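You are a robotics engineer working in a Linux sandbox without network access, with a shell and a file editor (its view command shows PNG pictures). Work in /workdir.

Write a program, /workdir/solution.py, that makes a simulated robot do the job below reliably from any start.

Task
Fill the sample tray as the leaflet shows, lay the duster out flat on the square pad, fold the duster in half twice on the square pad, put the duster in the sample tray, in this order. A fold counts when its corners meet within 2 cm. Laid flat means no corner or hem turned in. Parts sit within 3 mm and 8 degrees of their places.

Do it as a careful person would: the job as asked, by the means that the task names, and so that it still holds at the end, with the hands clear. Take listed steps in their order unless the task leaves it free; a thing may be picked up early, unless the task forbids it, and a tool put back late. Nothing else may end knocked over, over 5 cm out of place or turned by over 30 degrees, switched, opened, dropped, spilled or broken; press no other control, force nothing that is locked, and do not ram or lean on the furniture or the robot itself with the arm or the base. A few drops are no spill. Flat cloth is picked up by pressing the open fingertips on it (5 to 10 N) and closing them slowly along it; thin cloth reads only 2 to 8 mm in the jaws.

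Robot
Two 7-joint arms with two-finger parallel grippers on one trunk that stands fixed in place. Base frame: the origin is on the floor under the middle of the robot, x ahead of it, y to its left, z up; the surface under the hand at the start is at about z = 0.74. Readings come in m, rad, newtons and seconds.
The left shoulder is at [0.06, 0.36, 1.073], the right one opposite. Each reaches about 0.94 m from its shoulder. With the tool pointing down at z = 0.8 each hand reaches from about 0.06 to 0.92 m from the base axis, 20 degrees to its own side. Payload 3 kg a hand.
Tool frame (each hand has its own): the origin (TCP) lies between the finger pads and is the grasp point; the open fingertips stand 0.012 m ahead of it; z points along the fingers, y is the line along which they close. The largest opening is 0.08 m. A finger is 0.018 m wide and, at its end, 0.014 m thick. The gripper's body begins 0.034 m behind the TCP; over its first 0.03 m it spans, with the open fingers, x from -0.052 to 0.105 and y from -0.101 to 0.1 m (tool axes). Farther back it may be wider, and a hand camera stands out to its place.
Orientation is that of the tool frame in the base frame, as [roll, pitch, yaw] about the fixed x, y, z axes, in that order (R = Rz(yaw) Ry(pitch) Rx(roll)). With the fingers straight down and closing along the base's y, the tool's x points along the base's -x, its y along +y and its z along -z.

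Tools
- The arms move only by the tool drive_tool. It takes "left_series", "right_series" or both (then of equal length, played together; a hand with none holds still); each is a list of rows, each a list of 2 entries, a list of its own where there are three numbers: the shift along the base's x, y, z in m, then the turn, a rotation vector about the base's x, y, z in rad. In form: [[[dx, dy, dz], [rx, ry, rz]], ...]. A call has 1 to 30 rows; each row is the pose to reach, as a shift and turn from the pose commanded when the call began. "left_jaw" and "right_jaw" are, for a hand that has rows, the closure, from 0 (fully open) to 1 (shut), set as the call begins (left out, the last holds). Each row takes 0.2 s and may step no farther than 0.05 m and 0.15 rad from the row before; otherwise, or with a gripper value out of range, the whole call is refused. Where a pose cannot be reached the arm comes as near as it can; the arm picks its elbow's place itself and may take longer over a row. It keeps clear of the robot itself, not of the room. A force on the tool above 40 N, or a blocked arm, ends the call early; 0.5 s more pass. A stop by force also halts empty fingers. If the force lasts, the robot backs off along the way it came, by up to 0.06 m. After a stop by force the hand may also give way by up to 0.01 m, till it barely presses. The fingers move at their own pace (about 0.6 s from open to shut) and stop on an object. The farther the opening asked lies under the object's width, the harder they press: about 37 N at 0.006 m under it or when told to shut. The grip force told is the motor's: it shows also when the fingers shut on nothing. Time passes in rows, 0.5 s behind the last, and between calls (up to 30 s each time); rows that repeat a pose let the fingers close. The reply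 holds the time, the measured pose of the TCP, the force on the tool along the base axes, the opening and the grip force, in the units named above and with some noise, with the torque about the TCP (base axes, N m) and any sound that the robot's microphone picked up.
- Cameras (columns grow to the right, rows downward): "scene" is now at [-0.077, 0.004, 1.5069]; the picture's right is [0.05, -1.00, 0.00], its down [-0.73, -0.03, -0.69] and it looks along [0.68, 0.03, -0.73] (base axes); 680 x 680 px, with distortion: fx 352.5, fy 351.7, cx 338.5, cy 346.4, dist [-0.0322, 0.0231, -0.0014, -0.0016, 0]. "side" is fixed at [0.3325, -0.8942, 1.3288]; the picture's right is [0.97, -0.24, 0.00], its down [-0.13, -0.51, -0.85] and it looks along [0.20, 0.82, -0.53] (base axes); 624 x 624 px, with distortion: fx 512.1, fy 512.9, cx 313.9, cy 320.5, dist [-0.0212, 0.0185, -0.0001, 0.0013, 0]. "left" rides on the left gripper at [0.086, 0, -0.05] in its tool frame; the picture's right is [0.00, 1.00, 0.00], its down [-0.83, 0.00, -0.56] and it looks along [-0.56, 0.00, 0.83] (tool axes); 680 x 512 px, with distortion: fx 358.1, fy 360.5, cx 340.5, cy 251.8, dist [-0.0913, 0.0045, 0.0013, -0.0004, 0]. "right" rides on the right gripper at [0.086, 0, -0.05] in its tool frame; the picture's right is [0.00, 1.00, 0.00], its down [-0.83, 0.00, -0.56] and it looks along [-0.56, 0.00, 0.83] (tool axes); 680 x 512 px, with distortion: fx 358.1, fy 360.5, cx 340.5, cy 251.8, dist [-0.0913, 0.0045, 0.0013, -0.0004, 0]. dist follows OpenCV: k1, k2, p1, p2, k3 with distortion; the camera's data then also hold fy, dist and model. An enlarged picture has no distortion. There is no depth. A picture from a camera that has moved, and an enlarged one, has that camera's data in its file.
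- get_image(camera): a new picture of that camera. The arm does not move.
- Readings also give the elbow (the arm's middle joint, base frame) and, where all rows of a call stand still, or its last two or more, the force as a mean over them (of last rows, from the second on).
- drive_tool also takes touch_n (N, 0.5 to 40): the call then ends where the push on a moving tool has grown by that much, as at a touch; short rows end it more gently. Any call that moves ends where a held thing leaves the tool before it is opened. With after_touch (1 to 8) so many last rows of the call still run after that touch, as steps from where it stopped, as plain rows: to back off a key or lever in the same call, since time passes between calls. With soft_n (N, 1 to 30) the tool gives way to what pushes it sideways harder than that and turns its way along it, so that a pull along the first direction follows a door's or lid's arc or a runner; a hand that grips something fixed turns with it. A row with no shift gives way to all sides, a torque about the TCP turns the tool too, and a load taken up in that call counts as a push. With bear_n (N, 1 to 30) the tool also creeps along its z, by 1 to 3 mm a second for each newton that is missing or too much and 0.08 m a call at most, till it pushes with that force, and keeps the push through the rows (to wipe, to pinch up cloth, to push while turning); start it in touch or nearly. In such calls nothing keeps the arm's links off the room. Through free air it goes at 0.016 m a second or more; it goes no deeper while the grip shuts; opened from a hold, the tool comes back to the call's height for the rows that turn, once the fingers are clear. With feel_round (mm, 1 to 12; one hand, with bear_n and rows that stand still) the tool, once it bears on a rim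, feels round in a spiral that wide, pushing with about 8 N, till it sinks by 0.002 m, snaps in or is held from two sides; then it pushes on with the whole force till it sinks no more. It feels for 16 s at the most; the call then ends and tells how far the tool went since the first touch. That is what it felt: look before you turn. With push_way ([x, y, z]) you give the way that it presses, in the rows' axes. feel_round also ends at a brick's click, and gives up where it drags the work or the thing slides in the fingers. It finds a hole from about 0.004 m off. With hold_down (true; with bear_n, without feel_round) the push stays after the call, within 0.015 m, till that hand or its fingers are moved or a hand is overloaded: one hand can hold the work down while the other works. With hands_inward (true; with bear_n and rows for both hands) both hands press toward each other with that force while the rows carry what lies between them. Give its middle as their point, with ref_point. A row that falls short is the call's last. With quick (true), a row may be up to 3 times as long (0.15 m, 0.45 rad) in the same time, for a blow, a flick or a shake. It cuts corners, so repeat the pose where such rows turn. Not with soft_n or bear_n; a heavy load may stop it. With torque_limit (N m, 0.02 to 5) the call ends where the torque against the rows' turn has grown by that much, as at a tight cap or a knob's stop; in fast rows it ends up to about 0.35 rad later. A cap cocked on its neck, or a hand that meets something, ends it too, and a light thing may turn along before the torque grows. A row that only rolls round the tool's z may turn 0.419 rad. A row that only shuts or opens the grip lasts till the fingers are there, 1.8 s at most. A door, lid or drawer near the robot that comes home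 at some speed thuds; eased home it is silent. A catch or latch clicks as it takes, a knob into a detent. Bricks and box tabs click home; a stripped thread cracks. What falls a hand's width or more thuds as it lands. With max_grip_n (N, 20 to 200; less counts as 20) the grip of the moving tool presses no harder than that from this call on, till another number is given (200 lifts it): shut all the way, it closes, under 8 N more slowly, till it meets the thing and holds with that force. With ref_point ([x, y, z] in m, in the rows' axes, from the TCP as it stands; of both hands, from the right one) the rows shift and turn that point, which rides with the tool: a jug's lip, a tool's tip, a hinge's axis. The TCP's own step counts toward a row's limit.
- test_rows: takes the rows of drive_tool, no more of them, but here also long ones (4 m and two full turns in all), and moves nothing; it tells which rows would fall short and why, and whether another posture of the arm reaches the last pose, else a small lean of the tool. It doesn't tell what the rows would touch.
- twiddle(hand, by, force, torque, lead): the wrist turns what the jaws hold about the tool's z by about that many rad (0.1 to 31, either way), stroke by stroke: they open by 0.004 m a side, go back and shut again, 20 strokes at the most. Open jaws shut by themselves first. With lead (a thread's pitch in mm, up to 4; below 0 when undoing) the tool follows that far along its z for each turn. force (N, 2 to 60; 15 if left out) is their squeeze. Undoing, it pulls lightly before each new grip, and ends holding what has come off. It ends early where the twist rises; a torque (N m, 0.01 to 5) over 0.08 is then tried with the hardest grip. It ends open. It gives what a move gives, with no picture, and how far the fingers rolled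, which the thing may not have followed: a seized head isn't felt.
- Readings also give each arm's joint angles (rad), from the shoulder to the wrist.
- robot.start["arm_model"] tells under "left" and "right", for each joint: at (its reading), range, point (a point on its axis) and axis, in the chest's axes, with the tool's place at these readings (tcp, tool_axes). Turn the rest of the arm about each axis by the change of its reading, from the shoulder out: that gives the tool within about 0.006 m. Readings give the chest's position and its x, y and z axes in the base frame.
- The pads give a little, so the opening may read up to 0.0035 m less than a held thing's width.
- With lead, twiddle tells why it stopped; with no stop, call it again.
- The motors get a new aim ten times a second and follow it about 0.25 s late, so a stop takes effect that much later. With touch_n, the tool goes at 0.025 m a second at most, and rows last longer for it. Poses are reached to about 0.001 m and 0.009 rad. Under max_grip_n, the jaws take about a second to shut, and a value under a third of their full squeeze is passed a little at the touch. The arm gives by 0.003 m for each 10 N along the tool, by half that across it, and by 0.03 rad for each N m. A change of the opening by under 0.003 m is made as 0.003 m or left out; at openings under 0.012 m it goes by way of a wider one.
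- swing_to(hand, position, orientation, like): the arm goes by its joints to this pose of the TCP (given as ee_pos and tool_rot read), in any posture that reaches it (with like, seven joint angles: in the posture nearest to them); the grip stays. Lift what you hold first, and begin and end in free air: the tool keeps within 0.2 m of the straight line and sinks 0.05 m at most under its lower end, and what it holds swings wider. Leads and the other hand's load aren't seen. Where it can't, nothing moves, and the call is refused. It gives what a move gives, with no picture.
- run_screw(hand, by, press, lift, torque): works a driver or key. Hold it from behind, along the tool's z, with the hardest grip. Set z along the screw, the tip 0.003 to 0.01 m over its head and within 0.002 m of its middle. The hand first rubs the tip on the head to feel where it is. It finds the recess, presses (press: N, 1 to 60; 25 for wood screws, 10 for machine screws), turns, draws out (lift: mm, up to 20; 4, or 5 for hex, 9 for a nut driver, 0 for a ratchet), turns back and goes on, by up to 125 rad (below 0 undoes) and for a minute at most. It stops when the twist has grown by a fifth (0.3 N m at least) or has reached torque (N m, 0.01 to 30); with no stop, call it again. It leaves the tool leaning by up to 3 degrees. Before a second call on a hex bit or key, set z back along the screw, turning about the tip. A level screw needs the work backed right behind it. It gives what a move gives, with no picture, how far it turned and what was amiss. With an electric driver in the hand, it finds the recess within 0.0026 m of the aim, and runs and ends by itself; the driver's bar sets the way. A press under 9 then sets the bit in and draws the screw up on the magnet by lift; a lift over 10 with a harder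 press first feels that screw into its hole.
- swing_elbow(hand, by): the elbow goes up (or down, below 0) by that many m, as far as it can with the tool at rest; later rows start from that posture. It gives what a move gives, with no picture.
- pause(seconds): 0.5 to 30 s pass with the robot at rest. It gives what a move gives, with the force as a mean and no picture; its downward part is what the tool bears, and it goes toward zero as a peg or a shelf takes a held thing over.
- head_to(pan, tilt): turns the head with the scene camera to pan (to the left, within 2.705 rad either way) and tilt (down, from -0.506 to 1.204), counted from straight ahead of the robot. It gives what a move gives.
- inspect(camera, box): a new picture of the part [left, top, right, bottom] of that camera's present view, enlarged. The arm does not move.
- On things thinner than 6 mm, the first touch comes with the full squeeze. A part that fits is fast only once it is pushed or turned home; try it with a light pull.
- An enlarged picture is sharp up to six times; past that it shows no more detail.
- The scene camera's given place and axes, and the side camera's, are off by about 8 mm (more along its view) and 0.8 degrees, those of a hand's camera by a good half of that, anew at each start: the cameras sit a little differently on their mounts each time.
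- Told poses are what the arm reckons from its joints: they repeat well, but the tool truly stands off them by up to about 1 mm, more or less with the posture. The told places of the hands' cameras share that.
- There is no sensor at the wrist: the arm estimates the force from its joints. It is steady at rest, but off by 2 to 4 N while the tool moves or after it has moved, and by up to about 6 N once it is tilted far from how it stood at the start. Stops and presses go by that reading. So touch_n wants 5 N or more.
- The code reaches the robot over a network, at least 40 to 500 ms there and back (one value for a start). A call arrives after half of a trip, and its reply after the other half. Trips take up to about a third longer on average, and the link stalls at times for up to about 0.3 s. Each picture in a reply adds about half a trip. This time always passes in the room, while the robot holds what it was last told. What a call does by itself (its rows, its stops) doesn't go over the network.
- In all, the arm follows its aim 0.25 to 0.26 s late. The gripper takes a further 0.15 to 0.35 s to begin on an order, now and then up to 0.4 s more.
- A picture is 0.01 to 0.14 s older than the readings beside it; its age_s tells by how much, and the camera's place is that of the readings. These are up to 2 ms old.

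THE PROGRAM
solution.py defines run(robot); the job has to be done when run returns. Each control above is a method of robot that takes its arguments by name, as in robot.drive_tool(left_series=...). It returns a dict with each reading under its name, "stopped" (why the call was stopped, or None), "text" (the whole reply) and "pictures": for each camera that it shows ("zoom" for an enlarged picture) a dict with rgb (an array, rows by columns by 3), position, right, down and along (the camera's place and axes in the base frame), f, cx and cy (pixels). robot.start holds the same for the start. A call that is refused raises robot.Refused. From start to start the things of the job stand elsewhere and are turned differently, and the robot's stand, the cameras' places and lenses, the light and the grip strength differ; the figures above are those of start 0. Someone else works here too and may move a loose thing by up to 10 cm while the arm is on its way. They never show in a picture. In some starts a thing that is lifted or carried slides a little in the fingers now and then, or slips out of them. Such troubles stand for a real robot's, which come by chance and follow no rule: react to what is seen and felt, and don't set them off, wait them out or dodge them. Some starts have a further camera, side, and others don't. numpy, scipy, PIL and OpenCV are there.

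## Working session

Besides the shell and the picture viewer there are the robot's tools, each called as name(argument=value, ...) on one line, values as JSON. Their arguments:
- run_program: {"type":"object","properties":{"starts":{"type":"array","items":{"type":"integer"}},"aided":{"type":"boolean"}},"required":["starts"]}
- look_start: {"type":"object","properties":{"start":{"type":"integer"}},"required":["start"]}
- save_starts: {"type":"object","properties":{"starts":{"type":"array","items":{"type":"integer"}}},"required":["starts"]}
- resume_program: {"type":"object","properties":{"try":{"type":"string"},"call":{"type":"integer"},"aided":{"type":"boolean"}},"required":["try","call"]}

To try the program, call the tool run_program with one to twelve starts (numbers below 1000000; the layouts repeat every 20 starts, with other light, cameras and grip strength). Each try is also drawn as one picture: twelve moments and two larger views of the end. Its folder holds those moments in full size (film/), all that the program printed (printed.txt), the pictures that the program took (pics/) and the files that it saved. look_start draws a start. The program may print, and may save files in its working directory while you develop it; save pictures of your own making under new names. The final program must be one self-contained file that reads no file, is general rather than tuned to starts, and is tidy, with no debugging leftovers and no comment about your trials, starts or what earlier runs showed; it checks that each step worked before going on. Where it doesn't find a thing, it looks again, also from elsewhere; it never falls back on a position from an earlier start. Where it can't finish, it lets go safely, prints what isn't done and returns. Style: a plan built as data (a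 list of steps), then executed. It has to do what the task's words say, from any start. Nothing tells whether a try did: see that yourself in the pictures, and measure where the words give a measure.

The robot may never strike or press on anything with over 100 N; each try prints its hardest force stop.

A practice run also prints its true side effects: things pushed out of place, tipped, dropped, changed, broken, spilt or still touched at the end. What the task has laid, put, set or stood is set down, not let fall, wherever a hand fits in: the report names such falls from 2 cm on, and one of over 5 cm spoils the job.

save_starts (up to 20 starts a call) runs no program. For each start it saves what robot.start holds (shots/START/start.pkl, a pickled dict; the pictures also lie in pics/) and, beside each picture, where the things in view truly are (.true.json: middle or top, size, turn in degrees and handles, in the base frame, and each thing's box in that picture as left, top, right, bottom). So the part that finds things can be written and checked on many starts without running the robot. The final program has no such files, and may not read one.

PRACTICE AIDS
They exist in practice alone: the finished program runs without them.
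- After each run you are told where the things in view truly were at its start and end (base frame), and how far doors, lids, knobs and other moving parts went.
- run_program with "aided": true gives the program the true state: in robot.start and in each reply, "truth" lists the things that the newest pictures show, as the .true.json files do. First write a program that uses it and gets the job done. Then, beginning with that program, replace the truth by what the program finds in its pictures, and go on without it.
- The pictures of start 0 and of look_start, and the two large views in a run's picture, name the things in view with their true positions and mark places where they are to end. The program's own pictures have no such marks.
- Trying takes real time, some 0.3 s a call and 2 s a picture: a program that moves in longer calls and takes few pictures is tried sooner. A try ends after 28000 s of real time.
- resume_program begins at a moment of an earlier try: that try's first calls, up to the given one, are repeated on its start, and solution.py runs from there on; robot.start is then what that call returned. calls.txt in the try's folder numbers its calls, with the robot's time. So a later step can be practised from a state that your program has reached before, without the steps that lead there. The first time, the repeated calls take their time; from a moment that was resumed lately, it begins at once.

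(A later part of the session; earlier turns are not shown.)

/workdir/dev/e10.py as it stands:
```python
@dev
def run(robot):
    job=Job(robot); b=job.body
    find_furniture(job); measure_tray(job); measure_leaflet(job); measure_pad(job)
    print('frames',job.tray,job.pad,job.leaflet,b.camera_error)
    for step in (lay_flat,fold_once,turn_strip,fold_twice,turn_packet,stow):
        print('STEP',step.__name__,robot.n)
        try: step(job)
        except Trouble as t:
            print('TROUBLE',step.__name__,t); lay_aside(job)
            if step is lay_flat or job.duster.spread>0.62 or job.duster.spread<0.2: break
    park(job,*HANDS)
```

```bash
cd /workdir; ls src dev; wc -l src/*.py dev/devlib.py dev/e10.py; cat src/a_base.py
```

```text
dev:
cal0.pkl
cal11.pkl
cal13.pkl
cal18.pkl
cal3.pkl
cal5.pkl
cal7.pkl
cal9.pkl
calL0.pkl
calL11.pkl
calL13.pkl
calL18.pkl
calL3.pkl
calL5.pkl
calL7.pkl
calL9.pkl
calR0.pkl
calR11.pkl
calR13.pkl
calR18.pkl
calR3.pkl
calR5.pkl
calR7.pkl
calR9.pkl
ctx.py
devlib.py
e1.py
e10.py
e2.py
e3.py
e4.py
e5.py
e6.py
e7.py
e8.py
e9.py
geo1.py
geo2.py
last.sh
ld.py
lib0.py
lib1.py
looks.py
mk.sh
mont.py
pics.py
rs.sh
summ.py
t1.py
t2.py
t3.py
t4.py
t5.py
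t6.py
t7.py
x.py

src:
a_base.py
b_see.py
c_things.py
d_survey.py
e_parts.py
f_shape.py
g_cloth.py
h_fold.py
  291 src/a_base.py
   69 src/b_see.py
  182 src/c_things.py
   90 src/d_survey.py
  281 src/e_parts.py
  140 src/f_shape.py
  309 src/g_cloth.py
  126 src/h_fold.py
   53 dev/devlib.py
   12 dev/e10.py
 1553 total
"""Fill the sample tray, lay the duster flat, fold it twice and put it in the tray."""
from collections import namedtuple
from itertools import product

import cv2
import numpy as np
from scipy import ndimage, optimize
from scipy.spatial.transform import Rotation

HANDS = ("left", "right")
SHOULDER = {"left": np.array([0.06, 0.36, 1.073]), "right": np.array([0.06, -0.36, 1.073])}
OUTWARD = {"left": 1, "right": -1}
MAX_OPENING = 0.08
FINGERTIP = 0.012
CAMERA_MOUNT = np.array([0.086, 0.0, -0.05])
CAMERA_TILT = np.arctan2(0.563, 0.8265)
FINGERS_DOWN = Rotation.from_matrix(np.diag([-1.0, 1.0, -1.0]))
UP = np.array([0.0, 0.0, 1.0])
TABLE_Z = 0.74


class Trouble(Exception):
    """A step did not work out."""


# ---------------------------------------------------------------- geometry

def unit(v):
    v = np.asarray(v, float)
    return v / max(np.linalg.norm(v), 1e-12)


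def heading(angle):
    return np.array([np.cos(angle), np.sin(angle)])


def bearing(v):
    return float(np.arctan2(v[1], v[0]))


def normal(v):
    return np.array([-v[1], v[0]])


def distance(a, b):
    return float(np.linalg.norm(np.asarray(a) - np.asarray(b)))


def nearest_angle(angle, to, period=2 * np.pi):
    return (angle - to + period / 2) % period - period / 2 + to


def at_height(xy, z):
    xy = np.asarray(xy, float)[..., :2]
    return np.concatenate([xy, np.broadcast_to(z, xy.shape[:-1])[..., None]], -1)


def placed(points, frame):
    """Points of a thing's own frame in the base frame; frame is (x, y, yaw)."""
    c, s = np.cos(frame[2]), np.sin(frame[2])
    return np.asarray(points, float) @ np.array([[c, s], [-s, c]]) + np.asarray(frame[:2])


def within(frame, points):
    """Points of the base frame in a thing's own frame."""
    return placed(np.asarray(points)[..., :2] - frame[:2], (0, 0, -frame[2]))


class Pose(namedtuple("Pose", "position yaw lean")):
    """A tool pose: yaw 0 has the camera toward the robot, lean is the way the wrist is tipped (rad)."""

    def __new__(cls, position, yaw=0.0, lean=(0.0, 0.0)):
        return super().__new__(cls, np.array(position, float), float(yaw), np.array(lean, float))

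    @property
    def rotation(self):
        tip = Rotation.from_rotvec([-self.lean[1], self.lean[0], 0.0])
        return tip * Rotation.from_euler("z", self.yaw) * FINGERS_DOWN

    def at(self, position):
        return Pose(position, self.yaw, self.lean)

    def shifted(self, shift):
        return self.at(self.position + shift)

    def level(self, z):
        return self.at(at_height(self.position, z))

    def toward(self, other, part):
        return Pose(*(a + (b - a) * part for a, b in zip(self, other)))


def easy_yaw(hand, position):
    """The yaw in the middle of the wrist's range at this place."""
    return bearing(np.asarray(position)[:2] - SHOULDER[hand][:2]) - OUTWARD[hand] * np.pi / 4


def arm_span(hand, pose):
    """How far the wrist's middle stands from the shoulder."""
    tilt = np.linalg.norm(pose.lean)
    axis = np.array([*(pose.lean * np.sinc(tilt / np.pi)), np.cos(tilt)])
    flange = pose.position + 0.207 * axis - SHOULDER[hand]
    along = flange @ axis
    return float(np.hypot(np.linalg.norm(flange - along * axis) - 0.088, along))


def in_reach(hand, pose):
    return 0.215 < arm_span(hand, pose) < 0.704 and abs(pose.yaw - easy_yaw(hand, pose.position)) < 2.65


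def eased(hand, pose, axis=None, most=0.8):
    """The pose, leaned as little as it takes to come within reach (only along axis, if given), or None."""
    way = unit(SHOULDER[hand][:2] - pose.position[:2]) if axis is None else axis
    leaned = (Pose(pose.position, pose.yaw, pose.lean + way * amount * sign)
              for amount in np.arange(0, most + 0.01, 0.02) for sign in (1, -1))
    return next((option for option in leaned if in_reach(hand, option)), None)


def in_steps(stations, step, turn):
    """Stations (each with a pose for every moving hand), with others put between them to keep the steps small."""
    rows = stations[:1]
    for goals in stations[1:]:
        legs = list(zip(rows[-1], goals))
        count = max(1, *(int(np.ceil(max(distance(a.position, b.position) / step,
                                         np.hypot(a.yaw - b.yaw, distance(a.lean, b.lean)) / turn))) for a, b in legs))
        rows += [[a.toward(b, (i + 1) / count) for a, b in legs] for i in range(count)]
    return rows


def looking_pose(target, height, yaw=0.0, slant=0.0):
    """The pose from which a hand's camera looks at target, slant rad off the vertical."""
    pose = Pose(target, yaw, heading(yaw) * (CAMERA_TILT - slant))
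    along = pose.rotation.apply([-np.sin(CAMERA_TILT), 0.0, np.cos(CAMERA_TILT)])
    return pose.shifted(-along * height - pose.rotation.apply(CAMERA_MOUNT))


# ---------------------------------------------------------------- pictures

class View:
    """A picture with its camera; error is the mount's shift and turn in the camera's own axes."""

    def __init__(self, picture, error=np.zeros(6)):
        self.picture = picture
        self.rgb = picture["rgb"]
        axes = np.column_stack([picture["right"], picture["down"], picture["along"]])
        self.position = np.asarray(picture["position"]) + axes @ error[:3]
        self.axes = axes @ Rotation.from_rotvec(error[3:]).as_matrix()
        self.focus = np.array([picture["f"], picture.get("fy", picture["f"])])
        self.middle = np.array([picture["cx"], picture["cy"]])
        self.dist = np.asarray(picture.get("dist", np.zeros(5)), float)
        self.size = np.array(self.rgb.shape[1::-1])

    def _distort(self, q):
        k1, k2, p1, p2, k3 = self.dist
        x, y = q[..., 0], q[..., 1]
        r2 = np.minimum(x * x + y * y, 3.0)
        gain = 1 + r2 * (k1 + r2 * (k2 + r2 * k3))
        return np.stack([x * gain + 2 * p1 * x * y + p2 * (r2 + 2 * x * x),
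                         y * gain + 2 * p2 * x * y + p1 * (r2 + 2 * y * y)], -1)

    def project(self, points):
        local = (np.asarray(points, float) - self.position) @ self.axes
        return self._distort(local[..., :2] / np.maximum(local[..., 2:], 1e-4)) * self.focus + self.middle

    def on_plane(self, pixels, z):
        seen = (np.asarray(pixels, float) - self.middle) / self.focus
        q = seen.copy()
        for _ in range(12):
            q += seen - self._distort(q)
        rays = at_height(q, 1.0) @ self.axes.T
        return self.position[:2] + rays[..., :2] * ((z - self.position[2]) / rays[..., 2:])

    def shows(self, points, margin=2):
        pixels = self.project(points)
        return np.all((pixels >= margin) & (pixels <= self.size - 1 - margin), -1)

    def sample(self, points, image=None):
        """The picture's values at a grid (rows, columns, 3) of points."""
        pixels = self.project(points).clip(-9, 4000).astype(np.float32)
        image = self.rgb.astype(np.float32) if image is None else image
        return cv2.remap(image, pixels[..., 0], pixels[..., 1], cv2.INTER_LINEAR, borderMode=cv2.BORDER_REPLICATE)


class Grid:
    """A map of a level plane: rows run along x, columns along y."""

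    def __init__(self, middle, half, cell):
        self.cell = cell
        self.origin = np.asarray(middle, float)[:2] - half
        self.shape = tuple(np.round(2 * np.broadcast_to(half, 2) / cell).astype(int) + 1)

    def points(self, z):
        return at_height(self.place(np.moveaxis(np.indices(self.shape), 0, -1)), z)

    def place(self, index):
        return self.origin + np.asarray(index) * self.cell

    def index(self, xy):
        return (np.asarray(xy)[..., :2] - self.origin) / self.cell


# ---------------------------------------------------------------- the robot

class Body:
    """The robot's controls in terms of poses, with its newest readings."""

    def __init__(self, robot):
        self.robot = robot
        self.readings = dict(robot.start)
        self.pictures = dict(robot.start["pictures"])
        self.camera_error = {camera: np.zeros(6) for camera in HANDS + ("scene",)}

    def call(self, control, **arguments):
        try:
            reply = getattr(self.robot, control)(**arguments)
        except self.robot.Refused as refusal:
            raise Trouble(f"{control} was refused: {refusal}") from refusal
        self.readings.update(reply)
        return reply

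    def pose(self, hand):
        position = self.readings[hand + "_ee_pos"]
        rotation = Rotation.from_euler("xyz", self.readings[hand + "_tool_rot"])
        wrist = -rotation.apply(UP)
        lean = unit(wrist[:2]) * np.arccos(np.clip(wrist[2], -1, 1))
        twist = Pose(position, 0.0, lean).rotation.inv() * rotation
        return Pose(position, nearest_angle(-twist.as_rotvec()[2], easy_yaw(hand, position)), lean)

    def opening(self, hand):
        return self.readings[hand + "_opening"]

    def force(self, hand):
        return np.array(self.readings[hand + "_wrist_force"])

    def drive(self, routes, step=0.045, opening=None, settle=0, **options):
        """Take each hand through its list of poses, leaned where the reach asks for it; tells whether it got there."""
        hands = list(routes)
        start = [self.pose(hand) for hand in hands]
        rows = [[eased(hand, pose) or pose for hand, pose in zip(hands, row)]
                for row in in_steps([start, *zip(*routes.values())], step, 0.12)[1:]]
        rows = in_steps([start] + rows + rows[-1:] * settle, 0.049, 0.128)
        for first in range(0, len(rows) - 1, 30):
            part, arguments = rows[first + 1:first + 31], dict(options)
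            for hand, origin, poses in zip(hands, rows[first], zip(*part)):
                arguments[hand + "_series"] = [[(pose.position - origin.position).tolist(),
                                                (pose.rotation * origin.rotation.inv()).as_rotvec().tolist()]
                                               for pose in poses]
                if opening is not None and first == 0:
                    arguments[hand + "_jaw"] = 1 - opening / MAX_OPENING
            stopped = self.call("drive_tool", **arguments)["stopped"]
            if stopped or any(distance(self.pose(hand).position, goal.position) > 0.012
                              for hand, goal in zip(hands, part[-1])):
                return False
        return True

    def move(self, hand, *poses, **options):
        return self.drive({hand: poses}, **options)

    def stay(self, hands, rows=1, opening=None, **options):
        """Stand still while the fingers move or the tool bears down."""
        for hand in hands:
            options[hand + "_series"] = [[[0.0] * 3, [0.0] * 3]] * rows
            if opening is not None:
                options[hand + "_jaw"] = 1 - opening / MAX_OPENING
        return self.call("drive_tool", **options)

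    def view(self, camera):
        self.pictures[camera] = self.call("get_image", camera=camera)["pictures"][camera]
        return View(self.pictures[camera], self.camera_error[camera])

    def camera(self, camera):
        """The camera as it stands now, with its last picture."""
        picture = dict(self.pictures[camera])
        if camera in HANDS:
            pose = self.pose(camera)
            sine, cosine = np.sin(CAMERA_TILT), np.cos(CAMERA_TILT)
            right, down, along = pose.rotation.apply([[0, 1, 0], [-cosine, 0, -sine], [-sine, 0, cosine]])
            picture.update(position=pose.position + pose.rotation.apply(CAMERA_MOUNT),
                           right=right, down=down, along=along)
        return View(picture, self.camera_error[camera])

    def close_up(self, camera, point, radius):
        """An enlarged picture of what lies within radius of point."""
        now = self.camera(camera)
        zoom = np.clip(now.size[1] * distance(point, now.position) / (2 * radius * now.focus[0]), 1.05, 5.9)
        half = now.size / zoom / 2
        middle = np.clip(now.project(point), half, now.size - half)
        box = [int(v) for v in np.concatenate([middle - half, middle + half])]
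        return View(self.call("inspect", camera=camera, box=box)["pictures"]["zoom"], self.camera_error[camera])
```

```bash
cd /workdir; cat src/f_shape.py src/g_cloth.py
```

```text
# ---------------------------------------------------------------- seeing the duster

DUSTER_SIDE = 0.267
DUSTER_HUE = np.radians(54)
CLOTH_Z = TABLE_Z + 0.004
FINGERS_ROW, FINGERS_GAP = 0.70, (0.30, 0.68)
Corner = namedtuple("Corner", "place inward clean index")


def orange_patch(view, grid, z):
    """The largest patch of the duster's colour on a grid, holes filled."""
    points = grid.points(z)
    colour = lab(cv2.GaussianBlur(view.sample(points), (0, 0), 0.8))
    chroma = (colour[..., 1] + 1j * colour[..., 2]) * np.exp(-1j * DUSTER_HUE)
    mask = (chroma.real - 2 * np.abs(chroma.imag) > 15) & view.shows(points)
    labels, count = ndimage.label(ndimage.binary_opening(ndimage.binary_closing(mask), iterations=2))
    if count == 0:
        return mask & False
    return ndimage.binary_fill_holes(labels == 1 + np.argmax(np.bincount(labels.ravel())[1:]))


def clear_of_fingers(view, points, margin=6):
    """Which points a hand's camera shows beside its own open fingers."""
    column, row = np.moveaxis(view.project(points) / view.size, -1, 0)
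    return view.shows(points, margin) & ((row < FINGERS_ROW) | ((column > FINGERS_GAP[0]) & (column < FINGERS_GAP[1])))


class Shape:
    """The duster's outline seen from above: points anticlockwise, a step apart.

    The tips are in the order near right, far right, far left, near left; the sides right, far, left, near.
    """

    STEP = 0.002

    def __init__(self, mask, grid):
        self.spread = float(mask.sum()) * (grid.cell / DUSTER_SIDE) ** 2
        self.middle = grid.place(np.argwhere(mask).mean(0))
        contour = max(cv2.findContours(np.uint8(mask), cv2.RETR_EXTERNAL, cv2.CHAIN_APPROX_NONE)[0], key=len)
        points = grid.place(ndimage.gaussian_filter1d(contour[:, 0, ::-1].astype(float), 1.5, axis=0, mode="wrap"))
        if cv2.contourArea(np.float32(points), oriented=True) < 0:
            points = points[::-1]
        points = np.vstack([points, points[:1]])
        run = np.r_[0, np.cumsum(np.linalg.norm(np.diff(points, axis=0), axis=1))]
        even = np.arange(0, run[-1], self.STEP)
        self.points = np.column_stack([np.interp(even, run, points[:, i]) for i in range(2)])
        self.corners = self._corners()
        self.frame, self.half = self._rectangle()
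        self.tips = [self._tip(placed(way, (0, 0, self.frame[2]))) for way in SQUARE]
        self.sides = np.array([distance(self.tips[i].place, self.tips[(i + 1) % 4].place) for i in range(4)])

    def _rectangle(self):
        """The frame and the half sizes of the smallest rectangle round the outline."""
        middle, _, degrees = cv2.minAreaRect(np.float32(self.points))
        frame = np.array([*middle, nearest_angle(np.radians(degrees), 0, np.pi / 2)])
        return frame, np.abs(within(frame, self.points)).max(0)

    def _tip(self, way):
        """The corner that lies farthest out in a direction."""
        index = int(np.argmax(self.points @ way))
        near = [corner for corner in self.corners if distance(corner.place, self.points[index]) < 0.008]
        return near[0] if near else Corner(self.points[index], -unit(way), 0.0, index)

    def depth(self, place):
        """How far a place lies inside the outline."""
        return cv2.pointPolygonTest(np.float32(self.points * 1000), (place[0] * 1000, place[1] * 1000), True) / 1000

    def stretch(self, index, first, last):
        """The outline's points from first to last m on from an index (back, if below 0)."""
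        steps = np.arange(round(abs(first) / self.STEP), round(abs(last) / self.STEP) + 1) * int(np.sign(last))
        return self.points[(index + steps) % len(self.points)]

    def inward(self, index):
        return normal(unit(self.stretch(index, 0, 0.012)[-1] - self.stretch(index, 0, -0.012)[-1]))

    def _corners(self):
        """The outline's tips; clean is 1 for a sharp right angle between straight sides."""
        ahead, behind = ((np.roll(self.points, k, 0) - self.points) @ [1, 1j] for k in (-12, 12))
        angle = np.angle(behind / ahead) % (2 * np.pi)
        corners = []
        for index in np.flatnonzero((angle < 2.3) & (angle == ndimage.minimum_filter1d(angle, 21, mode="wrap"))):
            sides = [self.stretch(index, 0.008, way * 0.045) for way in (1, -1)]
            lines = [(side.mean(0), unit(side[len(side) // 2:].mean(0) - side[:len(side) // 2].mean(0)))
                     for side in sides]
            wobble = max(np.std(side @ normal(line[1])) for side, line in zip(sides, lines))
            blunt = distance(crossing(*lines), self.points[index])
            askew = np.arcsin(np.clip(lines[0][1] @ lines[1][1], -1, 1))
            clean = np.exp(-(askew / 0.35) ** 2 - (blunt / 0.008) ** 2 - (wobble / 0.0025) ** 2)
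            place = crossing(*lines) if blunt < 0.006 else self.points[index]
            corners.append(Corner(place, unit(lines[0][1] + lines[1][1]), float(clean), int(index)))
        return corners

    def straight_from(self, corner, way, slack=0.012):
        """The far end of the straight stretch of outline that leaves a corner."""
        side = self.stretch(corner.index, 0, way * 1.1 * DUSTER_SIDE) - corner.place
        reach = np.linalg.norm(side, axis=1)
        first = heading(bearing(corner.inward) - way * np.pi / 4)
        good = [i for i in range(10, len(side)) if reach[i] < DUSTER_SIDE + 0.01 and unit(side[i]) @ first > 0.9
                and np.abs(side[:i] @ normal(unit(side[i]))).max() < slack]
        return corner.place + side[max(good, key=lambda i: reach[i], default=10)]


def duster_shape(view, near, half=0.36, z=CLOTH_Z, cell=0.001):
    grid = Grid(near, half, cell)
    mask = orange_patch(view, grid, z)
    return Shape(mask, grid) if mask.sum() * cell ** 2 > 0.0012 else None


def spot_duster(job):
    """Where the duster lies, roughly, by the head's camera."""
    park(job, *HANDS)
    for pan in (0.0, 0.45, -0.45):
        job.body.call("head_to", pan=pan, tilt=0.87)
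        shape = duster_shape(job.body.view("scene"), WORK_MIDDLE + [0, 0.2], WORK_HALF, cell=0.003)
        if shape and shape.spread > 0.08:
            return shape.middle
    raise Trouble("the duster is not in sight")


def look_at_duster(job, near):
    """The duster's whole outline, seen from above by the left camera."""
    for attempt in range(5):
        rise(job, HANDS, TABLE_Z + 0.08)
        yaw = -np.pi / 2 + 0.5 * (attempt % 2)
        pose = looking_pose(at_height(near + heading(yaw) * 0.07, TABLE_Z), 0.45, yaw, 0.15)
        aside = Pose([max(job.pad[0] - 0.08, 0.42), min(job.pad[1], near[1]) - 0.42, 0.95], np.pi / 2)
        if job.body.drive({"left": [pose], "right": [aside]}, opening=MAX_OPENING):
            view = job.body.view("left")
            shape = duster_shape(view, near)
            if shape and shape.spread > 0.08:
                if clear_of_fingers(view, at_height(shape.points, CLOTH_Z)).all():
                    job.duster = shape
                    job.body.robot.seen(shape)
                    return shape
                near = shape.frame[:2]
                continue
        near = spot_duster(job)
    raise Trouble("the duster cannot be seen whole")


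# ---------------------------------------------------------------- handling the duster

PRESS_Z = TABLE_Z + 0.020
HOVER_Z = TABLE_Z + 0.060
X, Y = np.eye(2)

# inset: from the cloth's edge to the middle between the fingers; least: the opening that shows a good hold.
Pinch = namedtuple("Pinch", "opening inset force least")
HEAP_PINCH = Pinch(opening=0.035, inset=0.014, force=9, least=0.0008)
EDGE_PINCH = Pinch(opening=0.032, inset=0.009, force=7, least=0.0008)
FINE_PINCH = Pinch(opening=0.028, inset=0.007, force=7, least=0.0008)
DOUBLE_PINCH = Pinch(opening=0.034, inset=0.010, force=20, least=0.003)
PACKET_PINCH = Pinch(opening=0.042, inset=0.014, force=25, least=0.0025)


def home(job):
    """The frame in which the duster is to lie: on the pad, a little toward where both hands work best."""
    return np.array([*placed((np.clip(0.55 - job.pad[0], -0.012, 0.012), 0.0), job.pad), job.pad[2]])


def workable(job, hand, pose, opening):
    """The pose, tilted into reach with the fingertips level; None if it is out of reach or close to other things."""
    pose = eased(hand, pose, heading(pose.yaw), most=0.4)
    apart = pose and box_gap(job.tray, TRAY_HALF, pose.position) > 0.025 + opening / 2
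    return pose if apart and clearance(job, pose, opening, None) > 0 else None


def one_hand(hand, place, closing, like=None):
    """A pose at place whose fingers close along a direction."""
    like = easy_yaw(hand, place) if like is None else like
    return Pose(at_height(place, PRESS_Z), nearest_angle(bearing(closing) + np.pi / 2, like, np.pi))


def in_line(middle, along, span, z=PRESS_Z, lean=0.0):
    """Poses for both hands, back to back and span apart along a direction that runs from the right to the left one."""
    yaw = nearest_angle(bearing(along), np.pi / 2)
    return {hand: Pose(at_height(middle + along * OUTWARD[hand] * span / 2, z),
                       yaw - np.pi * (hand == "left"), along * OUTWARD[hand] * lean) for hand in HANDS}


def by_hand(stations):
    return {hand: [station[hand] for station in stations] for hand in stations[0]}


def hand_span(job):
    return distance(*(job.body.pose(hand).position for hand in HANDS))


def holds(job, hand, least=0.0008):
    return least < job.body.opening(hand) < 0.02


def come_down(job, poses, opening):
    """Bring the fingertips down to just over the cloth."""
    rise(job, poses, HOVER_Z)
    if not (job.body.drive({hand: [pose.level(HOVER_Z)] for hand, pose in poses.items()}, opening=opening)
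            and job.body.drive({hand: [pose] for hand, pose in poses.items()}, step=0.02)):
        raise Trouble("the hands cannot get down to the duster")


def press(job, poses, opening, force):
    come_down(job, poses, opening)
    job.body.stay(poses, 4, bear_n=force)


def pinch(job, poses, how):
    """Press the open fingertips on the cloth and close them along it."""
    body, poses = job.body, {hand: workable(job, hand, pose, how.opening) for hand, pose in poses.items()}
    if not all(poses.values()):
        raise Trouble("the duster cannot be pinched where it lies")
    press(job, poses, how.opening, how.force)
    body.stay(poses, 2, opening=0.0, bear_n=how.force)
    body.drive({hand: [body.pose(hand).shifted(UP * 0.012)] for hand in poses}, step=0.006, opening=0.0)
    if not all(holds(job, hand, how.least) for hand in poses):
        raise Trouble("the pinch did not take the cloth")


def carry(job, stations, step=0.03, settle=0):
    """Move the hands that hold the cloth."""
    if not job.body.drive(by_hand(stations), step=step, settle=settle):
        raise Trouble("the duster slipped or the hands were stopped")
    if not all(holds(job, hand) for hand in stations[0]):
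        raise Trouble("the duster slipped")


def drag(job, stations, force=4):
    """Move the hands that press on the cloth."""
    body = job.body
    routes = {hand: [pose.level(body.pose(hand).position[2]) for pose in poses] for hand, poses in by_hand(stations).items()}
    body.drive(routes, step=0.015, bear_n=force)
    rise(job, routes, HOVER_Z)


def let_go(job, hands, opening=0.035):
    job.body.stay(hands, 2, opening=opening)
    rise(job, hands, HOVER_Z)


def lay_aside(job):
    """After a mishap: lower what is still held onto the table, away from the tray, and let go."""
    holding = [hand for hand in HANDS if holds(job, hand)]
    routes = {hand: [job.body.pose(hand)] for hand in holding}
    if len(holding) == 1 and routes[holding[0]][0].position[2] > HOVER_Z:
        pose = routes[holding[0]][0]
        routes[holding[0]] = [pose.at(at_height(job.pad + [0, 0.03, 0], pose.position[2]))]
    if holding:
        job.body.drive({hand: poses + [poses[-1].level(min(poses[-1].position[2], TABLE_Z + 0.04))]
                        for hand, poses in routes.items()}, step=0.03)
        let_go(job, holding)
    rise(job, HANDS, HOVER_Z)


# ---------------------------------------------------------------- opening the duster out

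def lift_and_trail(job, shape):
    """Hang the duster from the left hand and lay it down in a trail, whose tip is a corner."""
    corner = max(shape.corners, key=lambda c: c.clean, default=None)
    options = []
    if corner and corner.clean > 0.3:
        way = max((1, -1), key=lambda way: distance(shape.straight_from(corner, way, 0.006), corner.place))
        along = np.clip(distance(shape.straight_from(corner, way, 0.006), corner.place) - 0.015, 0.015, 0.09)
        options.append(int(corner.index + way * along / shape.STEP) % len(shape.points))
    options += list(np.argsort(-np.linalg.norm(shape.points - shape.middle, axis=1))[::10])
    poses = (one_hand("left", shape.points[i] + shape.inward(i) * HEAP_PINCH.inset, shape.inward(i)) for i in options)
    pose = next((pose for pose in poses if workable(job, "left", pose, HEAP_PINCH.opening)), None)
    if pose is None:
        raise Trouble("the duster is out of reach")
    pinch(job, {"left": pose}, HEAP_PINCH)
    x, y = np.clip(job.pad[0] - 0.05, 0.43, 0.52), job.pad[1]
    yaw = nearest_angle(-np.pi / 2, pose.yaw)
    carry(job, [{"left": station} for station in (
        Pose(at_height((pose.position[:2] + shape.middle) / 2, TABLE_Z + 0.21), pose.yaw),
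        Pose(at_height(shape.middle, TABLE_Z + 0.41), pose.yaw), Pose([x, y - 0.07, TABLE_Z + 0.41], yaw))],
        step=0.04, settle=3)
    carry(job, [{"left": Pose([x, y + aside, TABLE_Z + high], yaw)}
                for aside, high in ((-0.05, 0.37), (0.25, 0.07), (0.31, 0.045))])


def spread_across(job):
    """Take the trail's tip too, stretch the duster between the hands and lay it down toward the back."""
    held = job.body.pose("left").position[:2]
    view = look_from(job, "right", looking_pose(at_height(held - [0, 0.27], TABLE_Z), 0.30, np.pi / 2, 0.35))
    shape = duster_shape(view, held - [0, 0.2], 0.25)
    if shape is None:
        raise Trouble("the duster's trail is not in sight")
    tip = shape.points[np.argmax(np.linalg.norm(shape.points - held, axis=1))]
    inward = unit(shape.points[np.linalg.norm(shape.points - tip, axis=1) < 0.04].mean(0) - tip)
    pose = one_hand("right", tip + inward * 0.02, normal(inward), np.pi / 2)
    pinch(job, {"right": pose}, HEAP_PINCH)
    start = np.array([max(job.pad[0] - 0.21, 0.34), job.pad[1] + 0.03])
    span = max(distance(held, pose.position[:2]) - 0.02, 0.16)
    carry(job, [{hand: job.body.pose(hand).level(TABLE_Z + 0.13) for hand in HANDS},
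                in_line(start, Y, span, TABLE_Z + 0.28)])
    job.body.drive(by_hand([in_line(start, Y, 0.40, TABLE_Z + 0.28)]), step=0.005, touch_n=5)
    span = hand_span(job) - 0.008
    carry(job, [in_line(start + X * ahead, Y, span, TABLE_Z + high)
                for ahead, high in ((0.0, 0.27), (0.24, 0.04), (0.28, 0.03))])
    let_go(job, HANDS)
    return start + X * 0.17


def best_edge(job, shape):
    """Poses for pinching the longest straight edge that starts at a clean corner, and its inward way; or None."""
    options = []
    for corner, way, turn in product((corner for corner in shape.corners if corner.clean > 0.25), (1, -1), (1, -1)):
        end = shape.straight_from(corner, way)
        length, along = distance(end, corner.place), unit(end - corner.place)
        inward = normal(along) * way
        partner = max((c.clean for c in shape.corners if distance(c.place, end) < 0.02), default=0)
        poses = in_line((corner.place + end) / 2 + inward * EDGE_PINCH.inset, along * turn, length - 0.028)
        if length > 0.17 + 0.07 * abs(along[0]) ** 4 and along[1] * turn > -0.15 and \
                all(workable(job, hand, pose, EDGE_PINCH.opening) for hand, pose in poses.items()):
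            options.append((length + 0.1 * (corner.clean + partner) + 0.03 * along[1] * turn, poses, inward))
    return max(options, key=lambda option: option[0])[1:] if options else None


def lay_out(job, poses, inward):
    """Lift the duster by an edge and draw it down onto the pad, the free edge first."""
    pinch(job, poses, EDGE_PINCH)
    right, left = (poses[hand].position[:2] for hand in ("right", "left"))
    along, span, goal = unit(left - right), distance(left, right), home(job)[:2]
    back = X * np.sign(inward @ -normal(along))
    start = np.maximum(goal + back * 0.19, [0.32, -np.inf])
    carry(job, [in_line((left + right) / 2 + inward * 0.08, along, span, TABLE_Z + 0.18),
                in_line(start, Y, span, TABLE_Z + 0.30)], settle=2)
    carry(job, [in_line(start, Y, span, TABLE_Z + 0.28), in_line(goal - back * 0.075, Y, span, TABLE_Z + 0.045),
                in_line(goal - back * 0.12, Y, span, TABLE_Z + 0.026), in_line(goal - back * 0.118, Y, span)])
    let_go(job, HANDS, EDGE_PINCH.opening)


# ---------------------------------------------------------------- smoothing the duster

def inside(shape, spot, depth=0.016):
    """A spot of the shape's frame, drawn toward the middle till it lies on the cloth."""
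    return next((spot * part for part in np.arange(1, 0.3, -0.03)
                 if shape.depth(placed(spot * part, shape.frame)) > depth), spot * 0.3)


def comb(job, shape, goal):
    """Draw the duster forward or back by its two leading corners, which unrolls what is turned under behind."""
    way = np.sign(goal[0] - shape.frame[0]) or 1.0
    short = DUSTER_SIDE / 2 - shape.half
    spots = {hand: inside(shape, (shape.half - 0.024) * [way, OUTWARD[hand]]) for hand in HANDS}
    starts = {hand: Pose(at_height(placed(spot, shape.frame), PRESS_Z), -OUTWARD[hand] * np.pi / 2 + shape.frame[2])
              for hand, spot in spots.items()}
    wider = np.clip(short[1], 0.0, 0.010) + 0.001
    ends = {hand: Pose(at_height(placed(spot + [way * short[0], OUTWARD[hand] * wider], goal), PRESS_Z),
                       -OUTWARD[hand] * np.pi / 2 + goal[2]) for hand, spot in spots.items()}
    if min(box_gap(job.tray, TRAY_HALF, pose.position) for pose in starts.values()) < 0.03:
        raise Trouble("the duster lies too close to the tray")
    press(job, starts, 0.0, 4)
    drag(job, [ends])


def draw_sideways(job, shape, goal):
    """Draw the duster left or right by its leading edge."""
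    way = np.sign(goal[1] - shape.frame[1]) or 1.0
    spot = Y * way * (shape.half[1] - 0.03)
    start = Pose(at_height(placed(spot, shape.frame), PRESS_Z), shape.frame[2] - np.pi / 2)
    end = Pose(at_height(placed(Y * way * (DUSTER_SIDE / 2 - 0.03), goal), PRESS_Z), goal[2] - np.pi / 2)
    if box_gap(job.tray, TRAY_HALF, start.position) < 0.03:
        raise Trouble("the duster lies too close to the tray")
    press(job, {"left": start}, MAX_OPENING, 5)
    drag(job, [{"left": end}], 5)


def brush(job, shape, axis):
    """Sweep the fingertips outward over two opposite edges, just above the cloth, which turns hems out."""
    for way, share in product((1, -1), (1, -1)):
        out = placed(axis * way, (0, 0, shape.frame[2]))
        edge = placed(axis * way * shape.half + normal(axis) * share * (shape.half @ np.abs(normal(axis)) - 0.062), shape.frame)
        start, end = (one_hand("left", edge + out * ahead, normal(out), -0.8) for ahead in (-0.06, 0.03))
        end = eased("left", end, heading(end.yaw), 0.4)
        if end and clearance(job, end, MAX_OPENING, None) > 0.002:
            start = end.at(start.position)
            job.body.move("left", start.level(HOVER_Z), opening=MAX_OPENING)
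            job.body.move("left", start, end, end.level(HOVER_Z), step=0.02)


def comb_lengthwise(job, shape):
    comb(job, shape, home(job) + [0.07 if job.pad[0] < 0.57 else -0.065, 0, 0])


def comb_sideways(job, shape):
    draw_sideways(job, shape, home(job) + [0, 0.07, 0])


def brush_lengthwise(job, shape):
    brush(job, shape, X)


def brush_sideways(job, shape):
    brush(job, shape, Y)


def is_flat(shape):
    return shape.spread > 0.955 and shape.sides.min() > DUSTER_SIDE - 0.011 and min(tip.clean for tip in shape.tips) > 0.3


def is_squarish(shape):
    return shape.spread > 0.74 and shape.spread * DUSTER_SIDE ** 2 > 0.86 * 4 * shape.half.prod()


def on_pad(job, shape):
    return box_gap(job.pad, PAD_HALF, shape.points).max() < 0


def next_smoothing(job, shape, done):
    """The smoothing move that this shape calls for, the least tried one first."""
    short = shape.sides < DUSTER_SIDE - 0.009
    lengthwise, sideways = short[[0, 2]].any(), short[[1, 3]].any()
    moves = [move for move, wanted in ((comb_lengthwise, lengthwise), (comb_sideways, sideways),
                                       (brush_lengthwise, lengthwise), (brush_sideways, sideways))
             if wanted or not short.any()]
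    return min(moves, key=done.count)


def lay_flat(job):
    """Open the duster out and smooth it till it lies flat on the pad."""
    near, smoothed, layings = spot_duster(job), [], 0
    for _ in range(24):
        shape = look_at_duster(job, near)
        near, off = job.pad[:2], shape.frame - home(job)
        if is_flat(shape) and on_pad(job, shape) and np.all(np.abs(off) < [0.022, 0.022, 0.15]):
            return
        try:
            if is_squarish(shape) and abs(off[1]) > max(abs(off[0]), 0.03):
                draw_sideways(job, shape, home(job))
            elif is_squarish(shape) and (is_flat(shape) or abs(off[0]) > 0.04):
                comb(job, shape, home(job))
            elif is_squarish(shape) and len(smoothed) < 5:
                smoothed.append(next_smoothing(job, shape, smoothed))
                print('  DO', smoothed[-1].__name__)
                smoothed[-1](job, shape)
            elif layings < 3 and (edge := best_edge(job, shape)):
                smoothed, layings = [], layings + 1
                print('  DO lay')
                lay_out(job, *edge)
            else:
                smoothed, layings = [], 0
                print('  DO trail')
                lift_and_trail(job, shape)
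                near = spread_across(job)
        except Trouble as trouble:
            print("Laying the duster out:", trouble)
            lay_aside(job)
    raise Trouble("it will not lie flat")
```

```bash
cd /workdir; cat src/h_fold.py dev/devlib.py dev/e10.py
```

```text
# ---------------------------------------------------------------- folding the duster

# margin: from a corner to the pinch, along the edge; lean: outward; dip: of the outer finger; z: where the hands open.
Fold = namedtuple("Fold", "pinch margin lean dip z")
FIRST_FOLD = Fold(FINE_PINCH, margin=0.012, lean=0.0, dip=0.0, z=TABLE_Z + 0.023)
SECOND_FOLD = Fold(DOUBLE_PINCH, margin=0.009, lean=0.25, dip=0.03, z=TABLE_Z + 0.028)
STRIP = np.array([DUSTER_SIDE / 2, DUSTER_SIDE])
PACKET = np.array([DUSTER_SIDE / 2, DUSTER_SIDE / 2])


def measures(shape, size, slack=0.013):
    """Whether the outline is that of neatly stacked layers of this length and width."""
    over = 2 * shape.half - size
    return over.max() < slack and over.min() > -0.012 and shape.spread * DUSTER_SIDE ** 2 > 0.9 * size.prod()


def arc(start, end, height, parts):
    """Stations along an arch from one pair of poses to another."""
    return [{hand: start[hand].toward(end[hand], (part + (1 - np.cos(np.pi * part)) / 2) / 2)
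             .shifted(UP * height * np.sin(np.pi * part)) for hand in HANDS} for part in parts]


def corner_ahead(job, hand, expected, way):
    """The duster's corner that lies near an expected place and points this way, as a hand's camera shows it."""
    grid = Grid(expected, 0.04, 0.001)
    cloth = grid.place(np.argwhere(orange_patch(job.body.view(hand), grid, CLOTH_Z)))
    corner = cloth[np.argmax(cloth @ way)] if len(cloth) else None
    if corner is None or distance(corner, expected) > 0.033:
        raise Trouble("the far corners are not where they were")
    print('  AHEAD', hand, (corner - expected) * 1000)
    return corner


def pat(job, corners, way, lean):
    """Stroke outward onto both corners and press them down."""
    across, span = unit(corners[1] - corners[0]), distance(*corners) - 0.024
    stations = [in_line(np.mean(corners, 0) - way * back, across, span, PRESS_Z + high, lean)
                for back, high in ((0.045, 0.04), (0.045, 0.011), (0.02, 0.005), (0.012, 0.001))]
    job.body.drive(by_hand(stations[:1]), opening=0.0)
    job.body.drive(by_hand(stations[1:]), step=0.012)
    job.body.stay(HANDS, 4, bear_n=8)
    rise(job, HANDS, HOVER_Z)


def fold_over(job, shape, fold):
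    """Carry the near edge over onto the far one."""
    near, far = (np.array([shape.tips[i].place for i in pair]) for pair in ((0, 3), (1, 2)))
    across, span = unit(near[1] - near[0]), distance(*near) - 2 * fold.margin
    ahead, flap = -normal(across), fold.pinch.inset + fold.pinch.opening / 2 - 0.001
    poses = in_line(near.mean(0) + ahead * fold.pinch.inset, across, span, lean=fold.lean)
    pinch(job, {hand: Pose(pose.position, pose.yaw, pose.lean - ahead * fold.dip) for hand, pose in poses.items()},
          fold.pinch)

    def landing(corners):
        return in_line(corners.mean(0) - ahead * flap, unit(corners[1] - corners[0]), span, fold.z, fold.lean)

    start, far = {hand: job.body.pose(hand) for hand in HANDS}, far - ahead * 0.008
    carry(job, arc(start, landing(far), 0.072, np.arange(1, 8) / 10), step=0.045, settle=1)
    far = np.array([corner_ahead(job, hand, corner, ahead + across * OUTWARD[hand])
                    for hand, corner in zip(("right", "left"), far)])
    carry(job, arc(start, landing(far), 0.072, (0.8, 0.9, 1.0)), settle=1)
    let_go(job, HANDS, fold.pinch.opening + 0.004)
    job.body.robot.cloth('released')
    pat(job, far, ahead, fold.lean)


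def fold_once(job):
    fold_over(job, job.duster, FIRST_FOLD)
    if not measures(look_at_duster(job, job.pad[:2]), STRIP):
        raise Trouble("the corners do not meet")


def turn_strip(job):
    """Slide the folded duster round by a quarter turn, so that it can be folded away from the robot again."""
    shape, goal = job.duster, home(job) + [0.0, -0.005, -np.pi / 2]
    span, frames = 2 * shape.half[1] - 0.04, np.linspace(shape.frame, goal, 17)
    stations = [in_line(frame[:2], heading(frame[2] + np.pi / 2), span + 0.003 * min(1, i / 4))
                for i, frame in enumerate(frames)]
    press(job, stations[0], MAX_OPENING, 4)
    drag(job, stations[1:])
    shape = look_at_duster(job, job.pad[:2])
    if not (measures(shape, STRIP[::-1]) and on_pad(job, shape)):
        raise Trouble("the fold came apart")


def fold_twice(job):
    for _ in range(3):
        try:
            fold_over(job, job.duster, SECOND_FOLD)
        except Trouble as trouble:
            print("Second fold:", trouble)
            lay_aside(job)
        if not measures(look_at_duster(job, job.pad[:2]), STRIP[::-1]):
            break
    if not (measures(job.duster, PACKET, 0.017) and on_pad(job, job.duster)):
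        raise Trouble("the corners do not meet")


def turn_packet(job):
    """Slide the packet round till its last fold faces the tray."""
    frame = job.duster.frame
    goal = placed((np.clip(within(job.pad, placed(BAY_MIDDLE, job.tray))[0], -0.07, 0.07), -0.06), job.pad)
    press(job, {"left": Pose(at_height(frame, PRESS_Z + 0.003), frame[2] - np.pi / 2)}, MAX_OPENING, 5)
    drag(job, [{"left": Pose(at_height(goal, PRESS_Z), job.tray[2])}], 5)
    if not measures(look_at_duster(job, goal), PACKET, 0.017):
        raise Trouble("the folds came apart")


def stow(job):
    """Take the packet by its fold, draw it over the tray's wall and lay it in the bay."""
    shape = job.duster
    place = placed((0.0, PACKET_PINCH.inset - shape.half[1]), shape.frame)
    pinch(job, {"right": Pose(at_height(place, PRESS_Z), shape.frame[2], -Y * 0.04)}, PACKET_PINCH)
    stations = [Pose(at_height(place - Y * 0.02, TABLE_Z + 0.065), shape.frame[2])]
    stations += [Pose(at_height(placed(BAY_MIDDLE + Y * aside, job.tray), TABLE_Z + high), job.tray[2])
                 for aside, high in ((0.10, 0.07), (0.03, 0.07), (-0.06, 0.035), (-0.065, 0.027))]
    carry(job, [{"right": station} for station in stations], step=0.02)
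    let_go(job, ["right"], 0.04)
    bay = placed(BAY_MIDDLE, job.tray)
    shape = duster_shape(look_from(job, "right", looking_pose(at_height(bay, TABLE_Z), 0.3, 0.0, 0.15)), bay, 0.25,
                         TRAY_FLOOR_Z + 0.005)
    job.body.robot.seen(shape)
    if not (shape and measures(shape, PACKET, 0.02) and box_gap(bay_frame(job), BAY_HALF, shape.points).max() < 0):
        raise Trouble("it does not lie folded in the bay")



# ======================= development only =======================
import os, pickle, time, traceback
_print = print
_log = []
def print(*a):
    s = ' '.join(str(x) for x in a)
    with open('log.txt', 'a') as f: f.write(s + '\n')
np.set_printoptions(precision=4, suppress=True, linewidth=200)
_KNOWN = ('clock','left_','right_','chest','head pan','left joints','right joints','taken')
class Spy:
    def __init__(s, robot):
        s._r = robot; s.start = robot.start; s.Refused = robot.Refused; s.n = 0; s.truth = robot.start.get('truth'); s.last=dict(robot.start); s.npic=0
    def __getattr__(s, name):
        f = getattr(s._r, name)
        def g(**k):
            try: r = f(**k)
            except s.Refused as e:
                print('   REFUSED', name, e); raise
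            s.n += 1
            s.last.update({a:b for a,b in r.items() if a!='pictures'})
            if r.get('truth'): s.truth = r['truth']
            extra = [l.split('; the commanded')[0] for l in r['text'].split('\n') if not l.startswith(_KNOWN) and 'times; it has' not in l and 'stops so far' not in l]
            hs = [h for h in HANDS if h + '_series' in k]
            opts = {a: (round(b,3) if isinstance(b,float) else b) for a, b in k.items() if 'series' not in a}
            line = f"   [{s.n}] t={s.last['clock']} {name} {opts}"
            if name != 'test_rows':
                for h in hs: line += f" {h[0].upper()}x{len(k[h+'_series'])} {r[h+'_ee_pos']} F{r[h+'_wrist_force']} o={r[h+'_opening']}/{r[h+'_finger_force']}"
            for c, p in r.get('pictures', {}).items():
                pickle.dump(dict(p, rgb=cv2.imencode('.png', p['rgb'])[1], cam=k.get('camera'), truth=s.truth), open(f'p{s.n:03d}.pkl', 'wb'))
            print(line, *extra)
            return r
        return g
    def thing(s, name, key=None):
        for t in s.truth or []:
            if t['name'] == name and (key is None or key in t): return t
    def cloth(s, tag=''):
        t = s.thing('duster')
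        if t:
            c = np.array(t['own_corners'])
            print('  TRUE', tag, 'open', t['lies_open'], 'top', t['top_z'], 'z', [int(round((q[2]-0.74)*1000)) for q in c], 'd', [int(round(1000*distance(c[i], c[j]))) for i, j in ((0,1),(1,2),(2,3),(3,0),(0,2),(1,3))], t['own_corners'])
        return t
    def seen(s, shape):
        if shape: print(f'  SHAPE [{s.n}] t={s.last["clock"]:.0f} {shape.spread:.3f}', 'size', (shape.half*2000).round().astype(int), 'sides', (shape.sides*1000).round().astype(int), 'clean', [round(t.clean, 1) for t in shape.tips], shape.frame.round(3))
        s.cloth()
def dev(fn):
    def run(robot):
        t0 = time.time()
        try: fn(Spy(robot))
        except Exception:
            print(traceback.format_exc()); _print('EXC', traceback.format_exc()[-300:])
        print('real', time.time() - t0)
    return run
@dev
def run(robot):
    job=Job(robot); b=job.body
    find_furniture(job); measure_tray(job); measure_leaflet(job); measure_pad(job)
    print('frames',job.tray,job.pad,job.leaflet,b.camera_error)
    for step in (lay_flat,fold_once,turn_strip,fold_twice,turn_packet,stow):
        print('STEP',step.__name__,robot.n)
        try: step(job)
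        except Trouble as t:
            print('TROUBLE',step.__name__,t); lay_aside(job)
            if step is lay_flat or job.duster.spread>0.62 or job.duster.spread<0.2: break
    park(job,*HANDS)
```

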